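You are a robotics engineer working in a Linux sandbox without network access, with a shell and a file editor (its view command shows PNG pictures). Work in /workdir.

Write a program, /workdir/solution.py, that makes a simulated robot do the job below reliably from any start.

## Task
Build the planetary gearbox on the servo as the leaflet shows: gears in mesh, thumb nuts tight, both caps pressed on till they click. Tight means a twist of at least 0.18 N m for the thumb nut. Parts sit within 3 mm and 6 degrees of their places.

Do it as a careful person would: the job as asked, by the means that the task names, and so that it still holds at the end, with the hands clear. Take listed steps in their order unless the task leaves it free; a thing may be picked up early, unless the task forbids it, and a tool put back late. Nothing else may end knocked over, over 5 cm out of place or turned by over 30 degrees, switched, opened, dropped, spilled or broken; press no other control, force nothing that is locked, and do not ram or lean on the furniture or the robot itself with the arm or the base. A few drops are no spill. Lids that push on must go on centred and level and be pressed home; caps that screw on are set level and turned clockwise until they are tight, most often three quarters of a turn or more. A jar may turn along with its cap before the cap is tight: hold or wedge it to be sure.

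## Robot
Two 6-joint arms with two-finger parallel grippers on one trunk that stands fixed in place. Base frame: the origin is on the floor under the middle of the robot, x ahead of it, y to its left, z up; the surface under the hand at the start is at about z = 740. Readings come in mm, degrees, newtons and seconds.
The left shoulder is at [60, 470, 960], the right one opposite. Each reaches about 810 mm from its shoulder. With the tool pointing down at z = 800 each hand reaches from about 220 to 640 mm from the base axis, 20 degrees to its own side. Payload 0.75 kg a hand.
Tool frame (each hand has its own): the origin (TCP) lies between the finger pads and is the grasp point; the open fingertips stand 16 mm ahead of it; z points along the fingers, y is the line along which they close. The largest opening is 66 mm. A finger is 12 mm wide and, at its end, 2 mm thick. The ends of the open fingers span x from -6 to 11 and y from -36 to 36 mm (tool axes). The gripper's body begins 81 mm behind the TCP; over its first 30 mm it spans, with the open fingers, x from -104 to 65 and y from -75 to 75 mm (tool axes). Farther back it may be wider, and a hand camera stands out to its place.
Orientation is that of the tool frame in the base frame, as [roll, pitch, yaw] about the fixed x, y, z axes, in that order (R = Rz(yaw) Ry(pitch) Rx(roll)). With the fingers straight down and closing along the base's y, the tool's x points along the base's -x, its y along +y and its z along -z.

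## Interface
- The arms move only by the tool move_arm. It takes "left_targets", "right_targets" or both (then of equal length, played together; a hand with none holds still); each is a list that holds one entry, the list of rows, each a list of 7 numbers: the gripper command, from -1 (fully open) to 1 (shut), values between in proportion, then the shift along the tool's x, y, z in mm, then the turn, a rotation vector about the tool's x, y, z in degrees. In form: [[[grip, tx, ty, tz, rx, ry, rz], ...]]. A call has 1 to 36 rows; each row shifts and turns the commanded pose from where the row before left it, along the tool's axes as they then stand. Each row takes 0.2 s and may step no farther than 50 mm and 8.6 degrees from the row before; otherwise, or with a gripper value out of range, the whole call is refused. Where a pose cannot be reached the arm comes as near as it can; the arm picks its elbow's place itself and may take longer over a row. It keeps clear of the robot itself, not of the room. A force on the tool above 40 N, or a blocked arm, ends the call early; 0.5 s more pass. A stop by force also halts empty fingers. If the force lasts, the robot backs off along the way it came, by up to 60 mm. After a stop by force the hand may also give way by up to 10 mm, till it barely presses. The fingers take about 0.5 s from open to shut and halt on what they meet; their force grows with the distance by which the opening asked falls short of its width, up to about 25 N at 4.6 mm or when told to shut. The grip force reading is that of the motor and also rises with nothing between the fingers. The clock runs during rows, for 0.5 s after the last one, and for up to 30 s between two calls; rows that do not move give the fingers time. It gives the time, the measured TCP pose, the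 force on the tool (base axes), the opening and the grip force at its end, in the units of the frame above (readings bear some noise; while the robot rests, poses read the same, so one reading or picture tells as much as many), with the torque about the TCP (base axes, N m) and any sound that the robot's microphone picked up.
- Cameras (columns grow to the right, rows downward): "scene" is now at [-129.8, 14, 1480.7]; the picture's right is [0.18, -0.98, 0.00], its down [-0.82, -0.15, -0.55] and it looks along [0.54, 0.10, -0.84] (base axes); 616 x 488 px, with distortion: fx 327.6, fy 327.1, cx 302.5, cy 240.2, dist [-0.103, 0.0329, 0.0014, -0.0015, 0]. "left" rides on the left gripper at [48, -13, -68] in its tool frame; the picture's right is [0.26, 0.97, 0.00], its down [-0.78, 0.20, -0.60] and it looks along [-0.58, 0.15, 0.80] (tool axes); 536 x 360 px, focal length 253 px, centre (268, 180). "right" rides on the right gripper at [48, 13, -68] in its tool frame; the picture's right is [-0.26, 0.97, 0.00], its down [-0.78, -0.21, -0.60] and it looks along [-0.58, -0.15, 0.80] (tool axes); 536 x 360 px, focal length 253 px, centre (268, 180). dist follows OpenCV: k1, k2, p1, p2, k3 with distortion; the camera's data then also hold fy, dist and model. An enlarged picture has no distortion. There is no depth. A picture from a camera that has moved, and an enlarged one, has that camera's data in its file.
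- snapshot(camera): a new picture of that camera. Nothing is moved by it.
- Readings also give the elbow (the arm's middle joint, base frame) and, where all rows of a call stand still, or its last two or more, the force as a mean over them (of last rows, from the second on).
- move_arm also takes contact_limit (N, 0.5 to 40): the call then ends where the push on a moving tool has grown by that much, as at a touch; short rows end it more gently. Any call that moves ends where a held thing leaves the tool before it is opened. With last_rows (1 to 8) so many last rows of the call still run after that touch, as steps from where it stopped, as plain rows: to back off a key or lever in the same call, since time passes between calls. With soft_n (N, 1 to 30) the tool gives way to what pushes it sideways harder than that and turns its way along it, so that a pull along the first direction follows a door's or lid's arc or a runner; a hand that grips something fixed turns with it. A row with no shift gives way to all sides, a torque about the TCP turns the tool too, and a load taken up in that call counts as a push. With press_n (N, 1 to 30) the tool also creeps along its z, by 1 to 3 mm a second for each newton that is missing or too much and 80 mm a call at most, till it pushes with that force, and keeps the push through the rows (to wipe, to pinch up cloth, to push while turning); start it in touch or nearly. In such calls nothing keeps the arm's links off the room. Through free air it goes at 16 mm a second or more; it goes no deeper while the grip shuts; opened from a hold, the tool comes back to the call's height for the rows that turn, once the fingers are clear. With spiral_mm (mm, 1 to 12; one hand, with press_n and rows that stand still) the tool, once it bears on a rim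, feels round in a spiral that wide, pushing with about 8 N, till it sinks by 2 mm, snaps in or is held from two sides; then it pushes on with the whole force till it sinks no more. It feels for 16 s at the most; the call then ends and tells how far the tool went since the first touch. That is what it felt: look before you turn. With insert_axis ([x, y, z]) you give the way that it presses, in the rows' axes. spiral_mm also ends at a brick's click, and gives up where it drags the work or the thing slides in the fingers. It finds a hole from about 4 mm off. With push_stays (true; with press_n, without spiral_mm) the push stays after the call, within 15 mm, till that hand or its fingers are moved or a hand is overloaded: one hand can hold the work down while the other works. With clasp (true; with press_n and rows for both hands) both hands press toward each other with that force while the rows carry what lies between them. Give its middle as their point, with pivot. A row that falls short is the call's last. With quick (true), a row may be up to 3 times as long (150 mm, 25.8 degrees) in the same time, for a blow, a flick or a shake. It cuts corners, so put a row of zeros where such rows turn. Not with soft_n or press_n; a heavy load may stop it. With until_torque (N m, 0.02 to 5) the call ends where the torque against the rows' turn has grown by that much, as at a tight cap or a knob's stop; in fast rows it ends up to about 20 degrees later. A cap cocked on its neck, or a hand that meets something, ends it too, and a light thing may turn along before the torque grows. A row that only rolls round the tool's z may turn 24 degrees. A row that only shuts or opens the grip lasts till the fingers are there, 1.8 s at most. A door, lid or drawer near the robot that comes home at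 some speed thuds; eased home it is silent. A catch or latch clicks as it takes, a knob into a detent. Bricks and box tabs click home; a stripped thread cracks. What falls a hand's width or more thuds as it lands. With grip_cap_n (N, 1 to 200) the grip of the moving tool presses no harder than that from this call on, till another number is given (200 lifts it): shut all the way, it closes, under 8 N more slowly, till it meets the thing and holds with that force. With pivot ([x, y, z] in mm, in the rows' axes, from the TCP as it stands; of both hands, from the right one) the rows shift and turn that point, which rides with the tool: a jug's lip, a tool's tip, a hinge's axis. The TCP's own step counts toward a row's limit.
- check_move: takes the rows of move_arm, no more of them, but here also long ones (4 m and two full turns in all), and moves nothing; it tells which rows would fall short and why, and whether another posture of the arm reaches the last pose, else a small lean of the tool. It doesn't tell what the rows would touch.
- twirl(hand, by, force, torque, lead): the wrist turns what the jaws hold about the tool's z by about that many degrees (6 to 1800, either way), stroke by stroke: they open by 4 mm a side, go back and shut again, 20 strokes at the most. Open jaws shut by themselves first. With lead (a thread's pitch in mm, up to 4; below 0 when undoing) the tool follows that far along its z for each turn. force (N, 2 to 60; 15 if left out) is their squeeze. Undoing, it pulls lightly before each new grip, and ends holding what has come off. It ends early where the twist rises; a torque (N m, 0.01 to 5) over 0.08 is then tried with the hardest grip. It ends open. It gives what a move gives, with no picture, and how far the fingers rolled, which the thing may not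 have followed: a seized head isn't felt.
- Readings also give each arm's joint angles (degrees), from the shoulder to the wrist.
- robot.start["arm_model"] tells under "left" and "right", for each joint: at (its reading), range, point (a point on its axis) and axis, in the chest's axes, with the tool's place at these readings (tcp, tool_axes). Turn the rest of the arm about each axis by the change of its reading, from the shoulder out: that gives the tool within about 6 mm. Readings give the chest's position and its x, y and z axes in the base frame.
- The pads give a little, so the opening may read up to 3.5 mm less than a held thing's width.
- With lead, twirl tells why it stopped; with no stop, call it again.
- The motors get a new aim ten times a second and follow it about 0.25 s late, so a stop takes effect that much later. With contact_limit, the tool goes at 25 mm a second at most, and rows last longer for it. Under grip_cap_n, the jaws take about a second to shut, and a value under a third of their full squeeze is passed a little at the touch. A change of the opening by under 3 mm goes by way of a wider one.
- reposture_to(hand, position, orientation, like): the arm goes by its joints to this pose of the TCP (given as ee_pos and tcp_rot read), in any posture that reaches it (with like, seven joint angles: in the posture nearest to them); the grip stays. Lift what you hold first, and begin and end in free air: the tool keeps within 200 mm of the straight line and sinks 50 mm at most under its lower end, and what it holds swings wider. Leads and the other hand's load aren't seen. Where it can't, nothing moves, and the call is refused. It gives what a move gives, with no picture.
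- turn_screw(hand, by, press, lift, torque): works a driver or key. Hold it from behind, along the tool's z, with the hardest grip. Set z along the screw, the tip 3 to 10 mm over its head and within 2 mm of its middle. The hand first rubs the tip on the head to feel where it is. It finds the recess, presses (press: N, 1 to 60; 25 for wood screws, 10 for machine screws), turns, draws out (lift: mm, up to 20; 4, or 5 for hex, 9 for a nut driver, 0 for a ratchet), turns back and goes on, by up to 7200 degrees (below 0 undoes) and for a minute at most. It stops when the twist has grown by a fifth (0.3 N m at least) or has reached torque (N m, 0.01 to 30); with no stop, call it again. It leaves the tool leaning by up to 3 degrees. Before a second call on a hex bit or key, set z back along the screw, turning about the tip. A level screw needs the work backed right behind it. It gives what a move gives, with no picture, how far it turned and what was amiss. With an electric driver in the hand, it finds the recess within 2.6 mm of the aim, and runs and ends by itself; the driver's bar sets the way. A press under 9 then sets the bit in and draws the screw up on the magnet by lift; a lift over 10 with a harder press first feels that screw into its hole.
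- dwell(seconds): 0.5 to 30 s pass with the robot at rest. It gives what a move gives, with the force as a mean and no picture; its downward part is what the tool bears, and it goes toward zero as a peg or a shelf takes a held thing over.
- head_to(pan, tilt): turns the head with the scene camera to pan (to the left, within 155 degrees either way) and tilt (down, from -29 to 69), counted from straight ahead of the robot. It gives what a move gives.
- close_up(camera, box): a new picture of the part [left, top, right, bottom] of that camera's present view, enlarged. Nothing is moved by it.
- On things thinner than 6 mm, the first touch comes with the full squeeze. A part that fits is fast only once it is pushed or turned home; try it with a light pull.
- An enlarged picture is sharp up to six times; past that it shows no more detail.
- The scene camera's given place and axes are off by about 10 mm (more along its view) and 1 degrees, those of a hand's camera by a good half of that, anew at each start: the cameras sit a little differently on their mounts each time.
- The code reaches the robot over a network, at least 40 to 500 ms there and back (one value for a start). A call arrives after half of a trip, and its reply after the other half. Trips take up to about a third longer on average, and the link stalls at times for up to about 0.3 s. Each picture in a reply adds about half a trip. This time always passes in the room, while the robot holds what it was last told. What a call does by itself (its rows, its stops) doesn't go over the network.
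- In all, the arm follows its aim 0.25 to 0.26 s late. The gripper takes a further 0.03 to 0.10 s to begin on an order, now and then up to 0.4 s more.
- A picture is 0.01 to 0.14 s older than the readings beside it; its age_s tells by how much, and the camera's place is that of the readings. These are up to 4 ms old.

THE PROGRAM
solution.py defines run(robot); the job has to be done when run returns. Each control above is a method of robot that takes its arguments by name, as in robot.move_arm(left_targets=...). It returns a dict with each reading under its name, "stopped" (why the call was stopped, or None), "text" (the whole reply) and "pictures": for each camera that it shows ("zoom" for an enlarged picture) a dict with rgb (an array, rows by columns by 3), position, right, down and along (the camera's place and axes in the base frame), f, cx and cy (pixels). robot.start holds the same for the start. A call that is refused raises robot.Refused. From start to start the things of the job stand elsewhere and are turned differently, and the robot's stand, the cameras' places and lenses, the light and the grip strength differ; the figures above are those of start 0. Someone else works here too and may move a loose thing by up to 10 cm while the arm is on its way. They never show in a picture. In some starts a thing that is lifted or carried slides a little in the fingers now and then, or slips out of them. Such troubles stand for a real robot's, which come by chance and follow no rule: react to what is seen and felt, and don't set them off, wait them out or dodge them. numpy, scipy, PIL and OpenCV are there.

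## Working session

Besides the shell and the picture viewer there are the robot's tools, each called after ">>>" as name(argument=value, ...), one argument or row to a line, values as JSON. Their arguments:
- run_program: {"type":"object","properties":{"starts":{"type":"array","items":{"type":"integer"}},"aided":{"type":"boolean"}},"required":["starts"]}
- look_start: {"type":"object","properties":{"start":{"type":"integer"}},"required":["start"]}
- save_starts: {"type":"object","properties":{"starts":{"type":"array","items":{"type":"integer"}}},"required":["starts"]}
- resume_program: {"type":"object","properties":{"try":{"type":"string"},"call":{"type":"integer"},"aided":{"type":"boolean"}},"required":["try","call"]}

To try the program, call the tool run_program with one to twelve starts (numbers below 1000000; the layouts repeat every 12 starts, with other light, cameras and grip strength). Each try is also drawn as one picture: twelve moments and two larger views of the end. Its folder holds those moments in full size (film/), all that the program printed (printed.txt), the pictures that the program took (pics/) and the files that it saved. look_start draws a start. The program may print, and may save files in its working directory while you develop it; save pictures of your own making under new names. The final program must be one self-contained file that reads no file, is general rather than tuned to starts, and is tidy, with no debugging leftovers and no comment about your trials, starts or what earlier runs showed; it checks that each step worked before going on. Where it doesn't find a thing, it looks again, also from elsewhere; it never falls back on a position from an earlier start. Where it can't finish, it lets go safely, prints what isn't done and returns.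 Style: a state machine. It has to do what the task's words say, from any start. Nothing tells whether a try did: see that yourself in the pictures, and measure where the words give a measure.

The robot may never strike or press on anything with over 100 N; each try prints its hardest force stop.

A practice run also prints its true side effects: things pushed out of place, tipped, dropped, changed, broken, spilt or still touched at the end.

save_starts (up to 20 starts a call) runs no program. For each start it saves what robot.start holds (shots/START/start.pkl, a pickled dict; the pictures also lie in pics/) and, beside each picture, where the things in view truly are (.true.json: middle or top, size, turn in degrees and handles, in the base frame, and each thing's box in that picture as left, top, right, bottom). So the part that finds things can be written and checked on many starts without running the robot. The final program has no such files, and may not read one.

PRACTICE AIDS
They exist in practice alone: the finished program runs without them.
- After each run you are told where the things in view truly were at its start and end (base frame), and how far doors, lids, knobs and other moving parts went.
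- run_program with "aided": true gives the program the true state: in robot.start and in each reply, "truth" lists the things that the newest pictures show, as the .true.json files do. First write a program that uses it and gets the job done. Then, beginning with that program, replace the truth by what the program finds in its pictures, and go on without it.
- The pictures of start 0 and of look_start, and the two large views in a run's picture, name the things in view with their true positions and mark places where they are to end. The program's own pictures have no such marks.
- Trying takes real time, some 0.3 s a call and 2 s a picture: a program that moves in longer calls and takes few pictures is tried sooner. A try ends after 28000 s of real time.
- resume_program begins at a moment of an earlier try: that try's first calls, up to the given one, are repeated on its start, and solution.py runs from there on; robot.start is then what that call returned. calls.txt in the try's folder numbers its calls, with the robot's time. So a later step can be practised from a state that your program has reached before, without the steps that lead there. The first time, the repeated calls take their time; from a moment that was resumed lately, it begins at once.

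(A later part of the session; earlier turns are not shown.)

View /tmp/m.png

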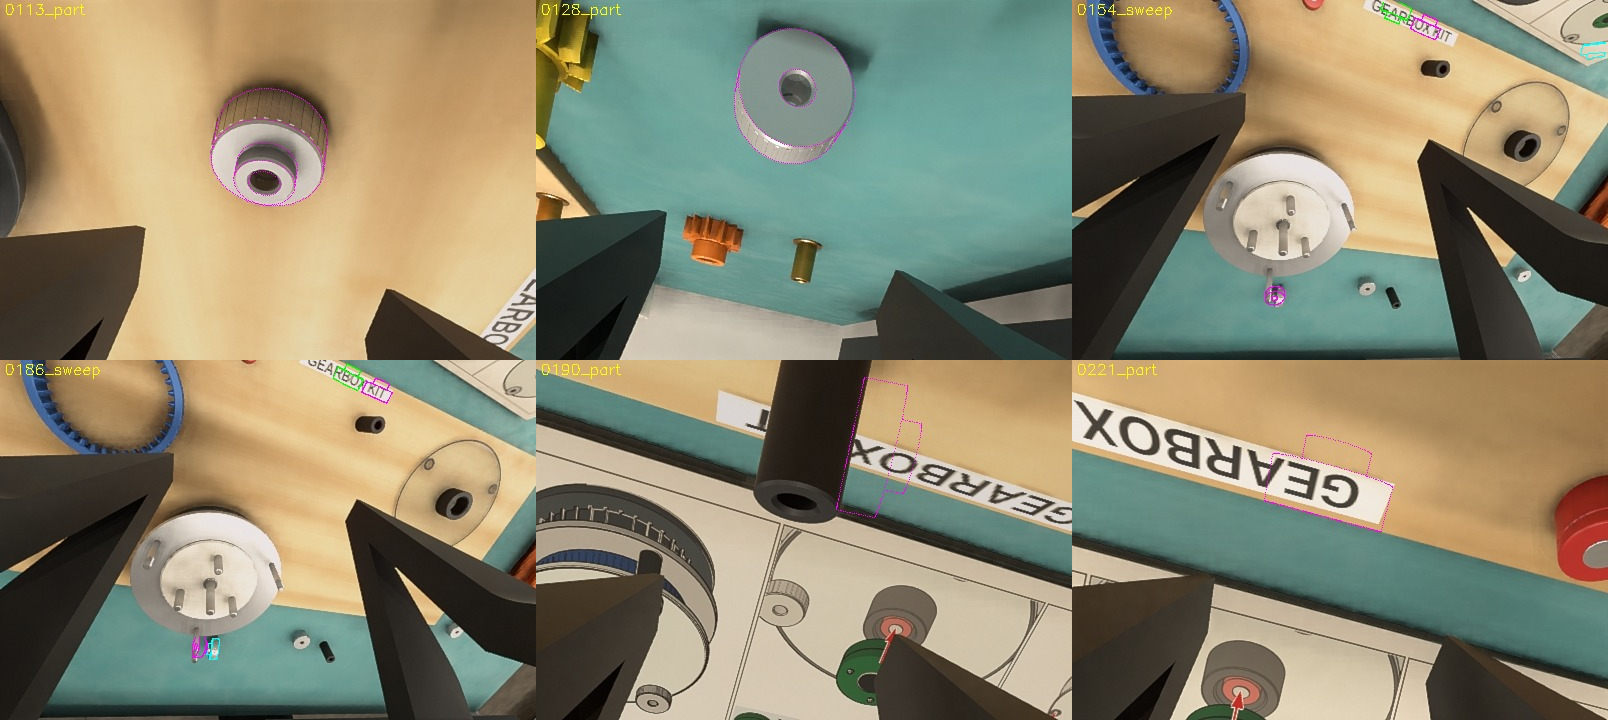

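```bash
cd /workdir/dev; ls; wc -l src/*; cat src/30_parts* | head -150
```

```text
base0.py
base1.py
build.py
cal6.pkl
d6.py
debug.py
dm.py
ev.sh
exp
k0.py
lay.py
lg.sh
lib.py
mont.py
py.sh
resume.txt
servo_ba.py
servo_ba2.py
src
sub.py
sur6.pkl
t_board.py
t_cal.py
t_clip.py
t_col.py
t_cov.py
t_cy.py
t_far.py
t_fing.py
t_goal.py
t_hand.py
t_kin.py
t_lag.py
t_load.py
t_lying.py
t_noise.py
t_nut.py
t_nutcol.py
t_parts.py
t_plan.py
t_post.py
t_rep.py
t_ring.py
t_ring2.py
t_ring3.py
t_seat.py
t_servo.py
t_set.py
t_stiff.py
t_sur.py
t_trim.py
v0.py
vis.py
    26 src/00_head.py
    76 src/10_geom.py
   279 src/20_vision.py
   129 src/30_parts.py
   236 src/40_arm.py
    91 src/50_calib.py
   244 src/60_bench.py
   186 src/70_plan.py
   455 src/80_cell.py
   295 src/85_fit.py
   235 src/90_job.py
  2252 total
# ---------------------------------------------------------------- the kit

PLATE_TOP, CARRIER_TOP, PIN_TOP, SHAFT_TOP, STUD_TOP = 44.0, 48.0, 72.0, 90.0, 86.0
SERVO_RADIUS, PIN_CIRCLE, STUD_CIRCLE = 74.0, 30.0, 64.0


def bore(radius, height):
    return [(radius + 0.85, height, 0.6, 0.6, 0), (radius, height - 0.85, 1, 0.6, 0), (radius, 0, 0, 0, 0)]


def post(radius, foot, top):
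    return [(radius + 5, foot, 0, 0, 0), (radius, foot, 0, 0.5, 1), (radius, top - 1.3, 1, 0, 0),
            (radius - 1.3, top, 1, 0, 0), (0, top, 0, 0, 0)]


def gear(height, hole):
    return [(0, 0, 0, 0, 0), (hole + 0.4, 0, 0, 1, 0), (11.7, 0, 0, 0, 0), (12.5, 0.75, 0.4, 0, 0), (12.5, 11.45, 0, 0.4, 0),
            (11.7, 12.25, 0.5, 0.5, 0), (9.97, 12.25, 0, 0.6, 1), (9.97, height - 0.75, 1, 0.6, 0),
            (9.25, height, 1, 0.6, 0)] + bore(hole, height)


def cap(radius, height, edge, dot, hole):
    return [(0, 0, 0, 0, 0), (hole, 0, 0, 1, 0), (radius - edge, 0, 1, 0, 0), (radius, edge, 1, 0, 1), (radius, height - edge, 1, 0.6, 0),
            (radius - edge, height, 1, 0, 0), (dot, height, 0, 1, 0), (0, height, 0, 0, 0)]


class Kind:
    """One kind of part.

    `drums` (radius, bottom, top) make up its bulk. `waist` is the width that is gripped, with the fingertips
    `hold` above its foot. `lying` are the tilts at which it rests on its side. `colour` holds one or more sets of
    ranges of hue, saturation and brightness, within which the share `vivid` of it lies. `pieces` are the convex
    pieces of it that hide what lies behind, where those are not its drums.
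    """

    def __init__(self, name, count, drums, waist, hold, lying, colour, vivid, profile, extras=(), pieces=None):
        self.name, self.count, self.drums, self.waist, self.hold = name, count, drums, waist, hold
        self.lying, self.colour, self.vivid = lying, colour, vivid
        self.radius, _, self.height = np.max(drums, axis=0)
        self.steady = 0.65 * bearing((0.45 * self.height, drums[0][0]))    # let go at this lean, it drops on its foot
        bulk = [drum((radius, bottom), (radius, top)) for radius, bottom, top in drums]
        self.hull, self.pieces = np.vstack(bulk), pieces or bulk
        self.bodies = [(0, 0, profile)] + list(extras)
        self.shape = Shape(self.bodies, spacing=0.5 if self.radius < 30 else 1.2)


TABLE_COLOUR = (162, 202, 0.14, 0.6, 0.3, 9)
BLACK = (-40, 320, 0, 0.22, 0, 0.55, -40, 320, 0, 0.36, 0, 0.26, -40, 320, 0, 0.5, 0, 0.17, -40, 320, 0, 0.8, 0, 0.1)
DARK, GREY = (-40, 320, 0, 0.6, 0, 0.4), (-40, 320, 0, 0.35, 0, 9)
WHITE = (-40, 320, 0, 0.07, 0.5, 9, -40, 20, 0, 0.15, 0.5, 9, 80, 320, 0, 0.15, 0.5, 9)
STEEL = WHITE + (10, 70, 0, 0.42, 0.2, 0.85)    # the upright face of a thumb nut mirrors the board

RING = Kind("ring gear", 1, [(54.5, 0, 17.5)], 12, 6, [], (203, 235, 0.4, 1, 0.15, 9), 0.7, [
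    (48, 0, 0, 0, 0), (54.5, 0, 1, 0, 1), (54.5, 17.3, 1, 1, 0), (47.9, 17.3, 0.3, 0.3, 0), (47.8, 16, 0, 0, 0)],
    pieces=[np.array([[*polar(radius, angle + edge), z] for radius in (44, 54.5) for edge in (0, 15) for z in (0, 17.5)])
            for angle in range(0, 360, 15)])
BUSH = Kind("flanged bush", 3, [(9, 0, 1.5), (6, 0, 22)], 12, 10, [98], (27, 100, 0.5, 1, 0.12, 1.1), 0.6, [
    (0, 0, 0, 0, 0), (4.6, 0, 0, 1, 0), (8.95, 0, 0.6, 0, 0), (8.95, 1.5, 1, 0.6, 0), (5.93, 1.5, 0, 0.6, 1),
    (5.93, 22, 1, 0.6, 0), (4.2, 22, 1, 0.3, 0), (4.2, 0, 0, 0, 0)])
PLANET = Kind("planet gear", 3, [(17, 2, 11), (10, 0, 22)], 20, 14.5, [90, 122], (12, 33, 0.56, 1, 0.2, 9), 0.8,
              gear(22, 6.2))
SUN = Kind("sun gear", 1, [(17, 2, 11), (10, 0, 31)], 20, 20, [90, 109], (42, 68, 0.55, 1, 0.4, 9), 0.8,
           gear(31, 4.2))
MAGNET = Kind("magnet cap", 1, [(9, 0, 13.8)], 18, 3.5, [90], (-20, 11, 0.3, 1, 0.25, 9), 0.75,
              cap(8.93, 13.8, 0.5, 4, 4.2))
SLEEVE = Kind("spacer sleeve", 3, [(7.5, 0, 30)], 15, 19, [90], BLACK, 0.85, [
    (0, 0, 0, 0, 0), (4.15, 0, 0, 0.6, 0), (7.5, 0, 1, 1, 1), (7.5, 30, 1, 1, 0), (4.15, 30, 0.6, 0.6, 0),
    (3.3, 29.1, 0, 0, 0)])
COVER = Kind("cover", 1, [(74, 0, 4.5), (18, 4.5, 21.4)], 36, 8, [], DARK, 0.7, [
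    (0, 4.4, 0, 0, 0), (73.8, 4.4, 0, 0, 0), (73.8, 4.5, 1, 1, 0), (72.1, 4.5, 0, 0.7, 0), (17.9, 4.5, 0, 1, 1),
    (17.9, 21.3, 1, 1, 0), (11.1, 21.3, 1, 0.5, 0), (11.1, 0, 0, 0, 0)],
    extras=[(*polar(STUD_CIRCLE, angle), [(9, 4.5, 0, 0, 0), (6.7, 4.5, 0, 1, 0), (4, 4.5, 0, 1, 0), (0, 4.5, 0, 0, 0)])
            for angle in (60, 180, 300)],
    pieces=[drum((18, 4.5), (18, 21.4))])
NUT = Kind("thumb nut", 3, [(7, 0, 5), (13, 5, 14)], 26, 4.5, [45, 90], WHITE, 0.8, [
    (0, 0, 0, 0, 0), (3.7, 0, 0, 1, 0), (7, 0, 1, 1, 0.5), (7, 5, 0, 0.5, 0), (13.03, 5, 1, 0.6, 1),
    (13.03, 14, 1, 1, 0)] + bore(3.3, 14))
ENCODER = Kind("encoder cap", 1, [(22, 0, 17)], 44, 5, [90], (105, 160, 0.3, 1, 0.15, 9), 0.75,
               cap(21.9, 17, 1, 9.1, 18.2))
KINDS = [RING, BUSH, PLANET, SUN, MAGNET, SLEEVE, COVER, NUT, ENCODER]


def servo_shape(mounted=()):
    """The servo with the parts (kind, position) that sit on it."""
    kinds = [kind for kind, _ in mounted]
    bodies = [(0, 0, [(0, 38.1, 0, 0, 0), (74, 38.1, 1, 0, 0), (73.65, PLATE_TOP, 1, 1, 0), (0, PLATE_TOP, 0, 0, 0)]),
              (0, 0, post(3.95, 49.3, SHAFT_TOP))]
    if RING not in kinds:
        bodies.append((0, 0, [(60, PLATE_TOP, 0, 0, 0), (47.1, PLATE_TOP, 0, 0.5, 0), (47.1, 46, 1, 1, 0),
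                              (45.1, CARRIER_TOP, 1, 0, 0), (0, CARRIER_TOP, 0, 0, 0)]))
    bodies += [(*polar(PIN_CIRCLE, angle), post(3.95, CARRIER_TOP, PIN_TOP)) for angle in (0, 120, 240)]
    bodies += [(*polar(STUD_CIRCLE, angle), post(2.95, PLATE_TOP, STUD_TOP)) for angle in (60, 180, 300)]
    bodies += [(x + dx, y + dy, np.array(profile) + [0, z, 0, 0, 0]) for kind, (x, y, z) in mounted for dx, dy, profile in kind.bodies]
    shape = Shape(bodies, spacing=1.0)
    if RING in kinds:
        shape.solids = [solid for solid in shape.solids if solid[2] != RING.radius]
        shape.solids += [(*polar(49, angle), 5.5, PLATE_TOP, 61) for angle in range(0, 360, 8)]
    return shape


class Fingers:
    """The outline of both fingers in the tool's frame, at a given opening."""

    def __init__(self, width):
        self.half = max(width, 0) / 2

    def corners(self, side, back):
        """The four corners of a finger's cross-section, so far back from its tip."""
        inner = self.half + 0.1 * back
        outer = self.half + 2 + 0.43 * back
        far, near = -1.85 - 0.355 * back, 7.93 + 0.195 * back
        return np.array([[x, side * y, 16 - back] for x in (far, near) for y in (inner, outer)])

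    def edges(self, eye):
        share = np.linspace(0.06, 0.94, 30)[:, None]
        lines = []
        for side in (-1, 1):
            tip = self.corners(side, 0)
            lines += [(tip[0], tip[2]), (tip[0], self.corners(side, 45)[0]), (tip[3], self.corners(side, 22)[3])]
        points = np.concatenate([a + share * (b - a) for a, b in lines])
        tangents = np.repeat([(b - a) / norm(b - a) for a, b in lines], len(share), axis=0)
        return points, tangents, np.ones(len(points))

    def patches(self):
        """Convex pieces that cover the fingers as the hand's camera sees them."""
        for side in (-1, 1):
            yield np.vstack([self.corners(side, 0), self.corners(side, 62)])
            yield np.array([[x, side * y, z] for x, z in ((16, -16), (-10, -16), (24, -34), (24, -46), (-20, -46))
                            for y in (self.half + 7, self.half + 45)])
```

```bash
cd /workdir/dev; cat src/60_bench*
```

```text
# ---------------------------------------------------------------- the bench and the loose parts

TABLE_HEIGHT, BOARD_THICKNESS, BOARD_HALF = 740.0, 9.0, np.array([140.0, 315.0])
NEAR_EDGE = 230.0    # the scene camera does not map the table nearer than this
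MAP_ORIGIN, MAP_CELL, MAP_SIZE = np.array([120.0, -480.0]), 2.0, (380, 570)


class Part:
    """A loose part: its pose has the origin at its foot and z along its axis. One that is `aboard` lies on the servo."""

    def __init__(self, kind, pose, score=0.8, evidence=0.0):
        self.kind, self.pose, self.score, self.evidence = kind, pose, score, evidence
        self.inspected = self.aboard = False
        if kind is SLEEVE and pose[2, 2] < -0.5:
            self.pose = self.overturned

    @property
    def middle(self):
        return place(self.pose, (0, 0, self.kind.height / 2))

    @property
    def overturned(self):
        """The pose with the origin at its top and z toward its foot."""
        return self.pose @ frame((0, 0, self.kind.height), rot("y", 180))

    def apart(self, point):
        return np.hypot(*(self.middle[:2] - point[:2]))


class Board:
    """The edges of the board, with the origin in the middle of its top."""

    def edges(self, eye):
        corners = np.c_[BOARD_HALF * [(1, 1), (-1, 1), (-1, -1), (1, -1)], np.zeros(4)]
        found = []
        for a, b in zip(corners, np.roll(corners, -1, axis=0)):
            points = np.linspace(a, b, 60)[2:-2]
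            facing = np.cross(b - a, eye - a)[2] < 0
            for drop, weight in ((0, 0.4), (BOARD_THICKNESS, 1.0)) if facing else ((0, 1.0),):
                found.append((points - (0, 0, drop), np.tile((b - a) / norm(b - a), (len(points), 1)), np.full(len(points), weight)))
        return [np.concatenate(part) for part in zip(*found)]


class Bench:
    """The table, the board on it and the large things round them, mapped from one picture."""

    def __init__(self, view, servo):
        self.top, self.table = servo[2, 3], servo[2, 3] - BOARD_THICKNESS
        self.board = frame(servo[:3, 3])
        if not self.track(view, 90, 150):
            raise Trouble("the board is not to be seen")
        flat = self._from_above(view, view.coloured(TABLE_COLOUR), self.table)
        flat |= self.inland(self._grid(self.top)).reshape(MAP_SIZE) > -8
        taken = cv2.morphologyEx(1 - flat, cv2.MORPH_OPEN, disc(32 / MAP_CELL))
        taken = np.pad(taken[8:-8, 8:-8], 8, constant_values=1)
        self.room = MAP_CELL * (cv2.distanceTransform(1 - taken, cv2.DIST_L2, 5) - cv2.distanceTransform(taken, cv2.DIST_L2, 5))

    def track(self, view, turn, reach):
        """Notes where the board lies, up to so many degrees and mm from where it was. Tells whether it shows."""
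        poses = [inv(view.eye) @ self.board @ frame(axes=rot("z", yaw)) for yaw in range(-turn, turn + 1, 2)]
        fit = search(view, Board(), poses, doubt([100, 100, 1, 0.1, 0.1, 3]), reach, 6)[0]
        log("board", fit.score, fit.share, (view.eye @ fit.pose)[:3, 3], bearing((view.eye @ fit.pose)[:3, 0]))  #D
        if fit.score > 0.35:
            self.board = levelled(view.eye @ fit.pose)
            self.board[2, 3] = self.top
        return fit.score > 0.35

    @staticmethod
    def _grid(height):
        cells = np.indices(MAP_SIZE).reshape(2, -1).T
        return np.c_[MAP_ORIGIN + MAP_CELL * cells, np.full(len(cells), height)]

    def _from_above(self, view, mask, height):
        pixels = view.pixels(self._grid(height)).reshape(*MAP_SIZE, 2).astype(np.float32)
        return cv2.remap(mask, pixels, None, cv2.INTER_NEAREST)

    @staticmethod
    def _cells(points):
        cells = np.round((np.asarray(points)[..., :2] - MAP_ORIGIN) / MAP_CELL).astype(int)
        return tuple(np.moveaxis(np.clip(cells, 0, np.subtract(MAP_SIZE, 1)), -1, 0))

    def inland(self, points):
        """How far points lie within the board's edge; below zero outside it."""
        local = (np.asarray(points)[..., :2] - self.board[:2, 3]) @ self.board[:2, :2]
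        return (BOARD_HALF - np.abs(local)).min(axis=-1)

    def downhill(self, point):
        """The bearing that leads straight over the board's nearest edge."""
        local = (point[:2] - self.board[:2, 3]) @ self.board[:2, :2]
        axis = np.argmin(BOARD_HALF - np.abs(local))
        return bearing(self.board[:2, axis] * local[axis])

    def level(self, points, margin=0.0):
        return np.where(self.inland(points) > -margin, self.top, self.table)

    def clear(self, points):
        """How far points are from the large things round the work; below zero among them."""
        return self.room[self._cells(points)]


def resting(kind, view, pixel, axes, level):
    """The pose of a part whose middle shows at a pixel and whose lowest point is at a level."""
    centre = np.array([0, 0, kind.height / 2])
    return frame(view.meet(pixel, level - ((kind.hull - centre) @ axes[2]).min()) - axes @ centre, axes)


def likeness(view, kind, pose):
    """How well a part's patch in the picture agrees with the pixels of its colour, from 0 to 1."""
    inside = np.bitwise_or.reduce([view.patch(place(pose, piece)) for piece in kind.pieces])
    band = int(np.clip(4 * view.f / pose[2, 3], 2, 25))
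    x, y, width, height = cv2.boundingRect(inside)
    box = np.s_[max(y - band, 0):y + height + band, max(x - band, 0):x + width + band]
    regions = [view.free[box] * region for region in (inside[box], cv2.dilate(inside[box], disc(band)) - inside[box])]
    colours = (kind.colour, STEEL) if kind is NUT and 60 < lean(view.eye @ pose) < 120 else (kind.colour,)
    shares = [[(view.coloured(colour)[box] * region).sum() / max(region.sum(), 1) for region in regions] for colour in colours]
    return np.clip(max(within - without for within, without in shares) / kind.vivid, 0, 1)


def wrong_way_up(view, pose):
    """Whether the magnet cap shows its red bore where a pose has its grey magnet, or the other way round."""
    facing = -pose[:3, 2] @ pose[:3, 3] / norm(pose[:3, 3])
    middle = view.patch(place(pose, drum((2.2, MAGNET.height * (facing > 0))))) * view.free
    grey = (view.coloured(GREY) * middle).sum()
    return abs(facing) > 0.25 and (grey < 0.2 * middle.sum() if facing > 0 else grey > 0.8 * middle.sum())


def judged(view, kind, fit):
    """The part that a fit stands for, scored by its edges and its colour."""
    if kind is NUT and 30 < lean(view.eye @ fit.pose) < 150:
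        flipped = fit.pose @ frame((0, 0, 19), rot("y", 180))
        rival = refine([(view, kind.shape)], flipped, flipped, doubt([2, 2, 2, 3, 3, 3], frame((0, 0, 9.5))))
        fit = max(fit, rival, key=lambda fit: fit.evidence)
    alike = likeness(view, kind, fit.pose)
    part = Part(kind, view.eye @ fit.pose, fit.score * min(1, 0.4 + fit.share) * alike ** 0.5, fit.evidence * alike)
    if kind is MAGNET and wrong_way_up(view, fit.pose):
        part.pose = part.overturned
    return part


def tipped(tilt, way, yaw=0.0):
    """The axes of a part that leans by an angle toward a bearing."""
    return rot("z", way) @ rot("y", tilt) @ rot("z", yaw - way)


def fit_part(view, kind, pixel, bench, slack, thorough, known=None):
    """The part of a kind that shows within `slack` mm of a pixel: upright, or if `thorough` in any posture."""
    spot = view.meet(pixel, bench.top + kind.height / 2)
    inland = bench.inland(spot)
    levels = [level for level, near in ((bench.top, inland > -slack - 8), (bench.table, inland < slack + 8)) if near]

    def attempt(attitudes, levels, deviations, keep):
        poses = [inv(view.eye) @ resting(kind, view, pixel, axes, level) for axes in attitudes for level in levels]
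        spread = doubt(deviations, frame((0, 0, kind.height / 2)))
        return [judged(view, kind, fit) for fit in search(view, kind.shape, poses, spread, slack, keep)]

    upright = [rot("z", yaw) for yaw in (range(0, 120, 6) if kind is COVER else [0])]
    found = [part for level in levels for part in attempt(upright, [level], [20, 20, 1.5, 1, 1, 4], 2)]
    for part in found:
        inland = bench.inland(part.middle)
        if inland < -2 if part.middle[2] > bench.top + (kind.height - BOARD_THICKNESS) / 2 else inland > 3 - kind.radius:
            part.score *= 0.85
    best = max(found, key=lambda part: part.score)
    if thorough:
        attitudes = []
        if abs(bench.inland(best.pose[:3, 3])) < kind.radius + 6:
            attitudes += [(tilt, bench.downhill(spot)) for tilt in (8, 16, 24, 35, 50, 65) if tilt * kind.radius < 900]
        if best.score < 0.7 and kind.lying:
            attitudes += [(tilt, way) for tilt in [25] * (kind is not SLEEVE) + kind.lying for way in range(0, 360, 8)]
        others = attempt([rot("y", 180)], levels, [20, 20, 1.5, 1, 1, 4], 2) if kind.lying else []
        if attitudes:
            others += attempt([tipped(*attitude, bearing(best.pose[:2, 0])) for attitude in attitudes], levels[-1:], [5, 5, 5, 8, 8, 4], 14)
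        if known is not None and lean(known) > 3:
            others += fit_anyhow(view, kind, [known], 4, 2)
        best = max([best] + others, key=lambda part: part.evidence * (1.12 if part is best else 1))
        sunk = bench.level(best.middle, -kind.radius) - place(best.pose, kind.hull)[:, 2].min()
        if lean(best.pose) > 60 and sunk > 0:
            best.pose = frame(view.meet(view.pixels(best.middle[None])[0], best.middle[2] + sunk) - best.middle) @ best.pose
    return best


def respun(view, pose):
    """The cover's fit near a pose, with the spin about its axis at which its stud holes show best."""
    poses = [pose @ frame(axes=rot("z", yaw)) for yaw in range(0, 120, 3)]
    fits = [refine([(view, COVER.shape)], spun, spun, doubt([1, 1, 1, 1, 1, 3]), (3, 1.5, 1, 1)) for spun in poses]
    return max(fits, key=lambda fit: fit.evidence + 8 * (fit is fits[0]))


def fit_anyhow(view, kind, poses, reach, keep):
    """The parts of a kind that show near some poses, whatever they rest on."""
    spread = doubt([6, 6, 6, 8, 8, 4], frame((0, 0, kind.height / 2)))
    return [judged(view, kind, fit) for fit in search(view, kind.shape, [inv(view.eye) @ pose for pose in poses], spread, reach, keep)]


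def fit_fallen(view, kind, middles, reach, known=None):
    """The part of a kind that shows in any posture with its middle within `reach` mm of one of some points."""
    if kind.lying:
        attitudes = [(0, 0), (180, 0)] + [(tilt, way) for tilt in {25, 55, 90, 125} for way in range(0, 360, 20)]
    else:
        attitudes = [(tilt, way, yaw) for tilt, ways in ((0, 1), (10, 6), (22, 12)) for way in np.arange(ways) * 360 / ways
                     for yaw in range(0, 120 if kind is COVER else 1, 20)]
    view.focus(kind.colour, 6)
    poses = [frame(middle, tipped(*attitude)) @ frame((0, 0, -kind.height / 2)) for middle in middles for attitude in attitudes]
    found = fit_anyhow(view, kind, poses, reach, 16) + ([] if known is None else fit_anyhow(view, kind, [known], reach, 2))
    centre = frame((0, 0, kind.height / 2))
    for part in sorted(found, key=lambda part: -part.evidence)[:3]:
        rocked = [part.pose @ centre @ nudge([0, 0, 0, x, y, 0]) @ inv(centre) for x in range(-14, 15, 7) for y in range(-14, 15, 7)]
        found += fit_anyhow(view, kind, rocked, 4, 4)
    best = max(found, key=lambda part: part.evidence)
    return judged(view, kind, respun(view, inv(view.eye) @ best.pose)) if kind is COVER else best


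def spot_parts(view, kind, bench, thorough=False):
    """The parts of a kind that the patches of its colour in a picture turn out to be."""
    scale = view.f / norm(view.meet(view.size / 2, bench.top) - view.eye[:3, 3])
    width = kind.waist if kind is COVER else 2 * kind.radius
    mask = cv2.morphologyEx(view.coloured(kind.colour) * view.free, cv2.MORPH_OPEN, disc(max(1, (1.8 if kind in (SLEEVE, COVER) else 0.7) * scale)))
    mask = cv2.morphologyEx(mask, cv2.MORPH_CLOSE, disc((5 if kind is COVER else 2) * scale))
    count, labels, stats, centres = cv2.connectedComponentsWithStats(mask)
    found = []
    for label in range(1, count):
        spot = view.meet(centres[label], bench.top + kind.height / 2)
        area = stats[label, cv2.CC_STAT_AREA] * (norm(spot - view.eye[:3, 3]) / view.f) ** 2
        fill = area / (width * (0.75 * kind.height + 0.55 * width))
        room = bench.clear(spot + (50 * (thorough and spot[0] < NEAR_EDGE), 0, 0))
        if (0.25 if kind is COVER else 0.12) < fill < 3.2 and room > -12:
            seeds = [centres[label]]
            if fill > 1.3:
                pixels = np.argwhere(labels == label)[:, ::-1].astype(np.float32)
                seeds += list(cv2.kmeans(pixels, 2, None, (3, 10, 0.5), 2, cv2.KMEANS_PP_CENTERS)[2])
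            found += [fit_part(view, kind, seed, bench, 6 + 0.35 * kind.radius, thorough) for seed in seeds]
    return found


def sift(parts, eye, least=0.25):
    """The likeliest parts that can lie there together, as seen from an eye."""
    kept = []
    for part in sorted(parts, key=lambda part: -part.score - 0.25 * (part.kind.radius > 20)):
        sight = part.middle - eye
        crowded = any(norm(np.cross(sight, other.middle - eye)) / norm(sight) < min(other.kind.radius, 24) + 1
                      or other.kind is RING and 36 < part.apart(other.middle) < 57
                      or other.kind is COVER and part.kind is SLEEVE and part.apart(other.middle) < 74 for other in kept)
        if part.score > least and not crowded:
            kept.append(part)
    return kept
```

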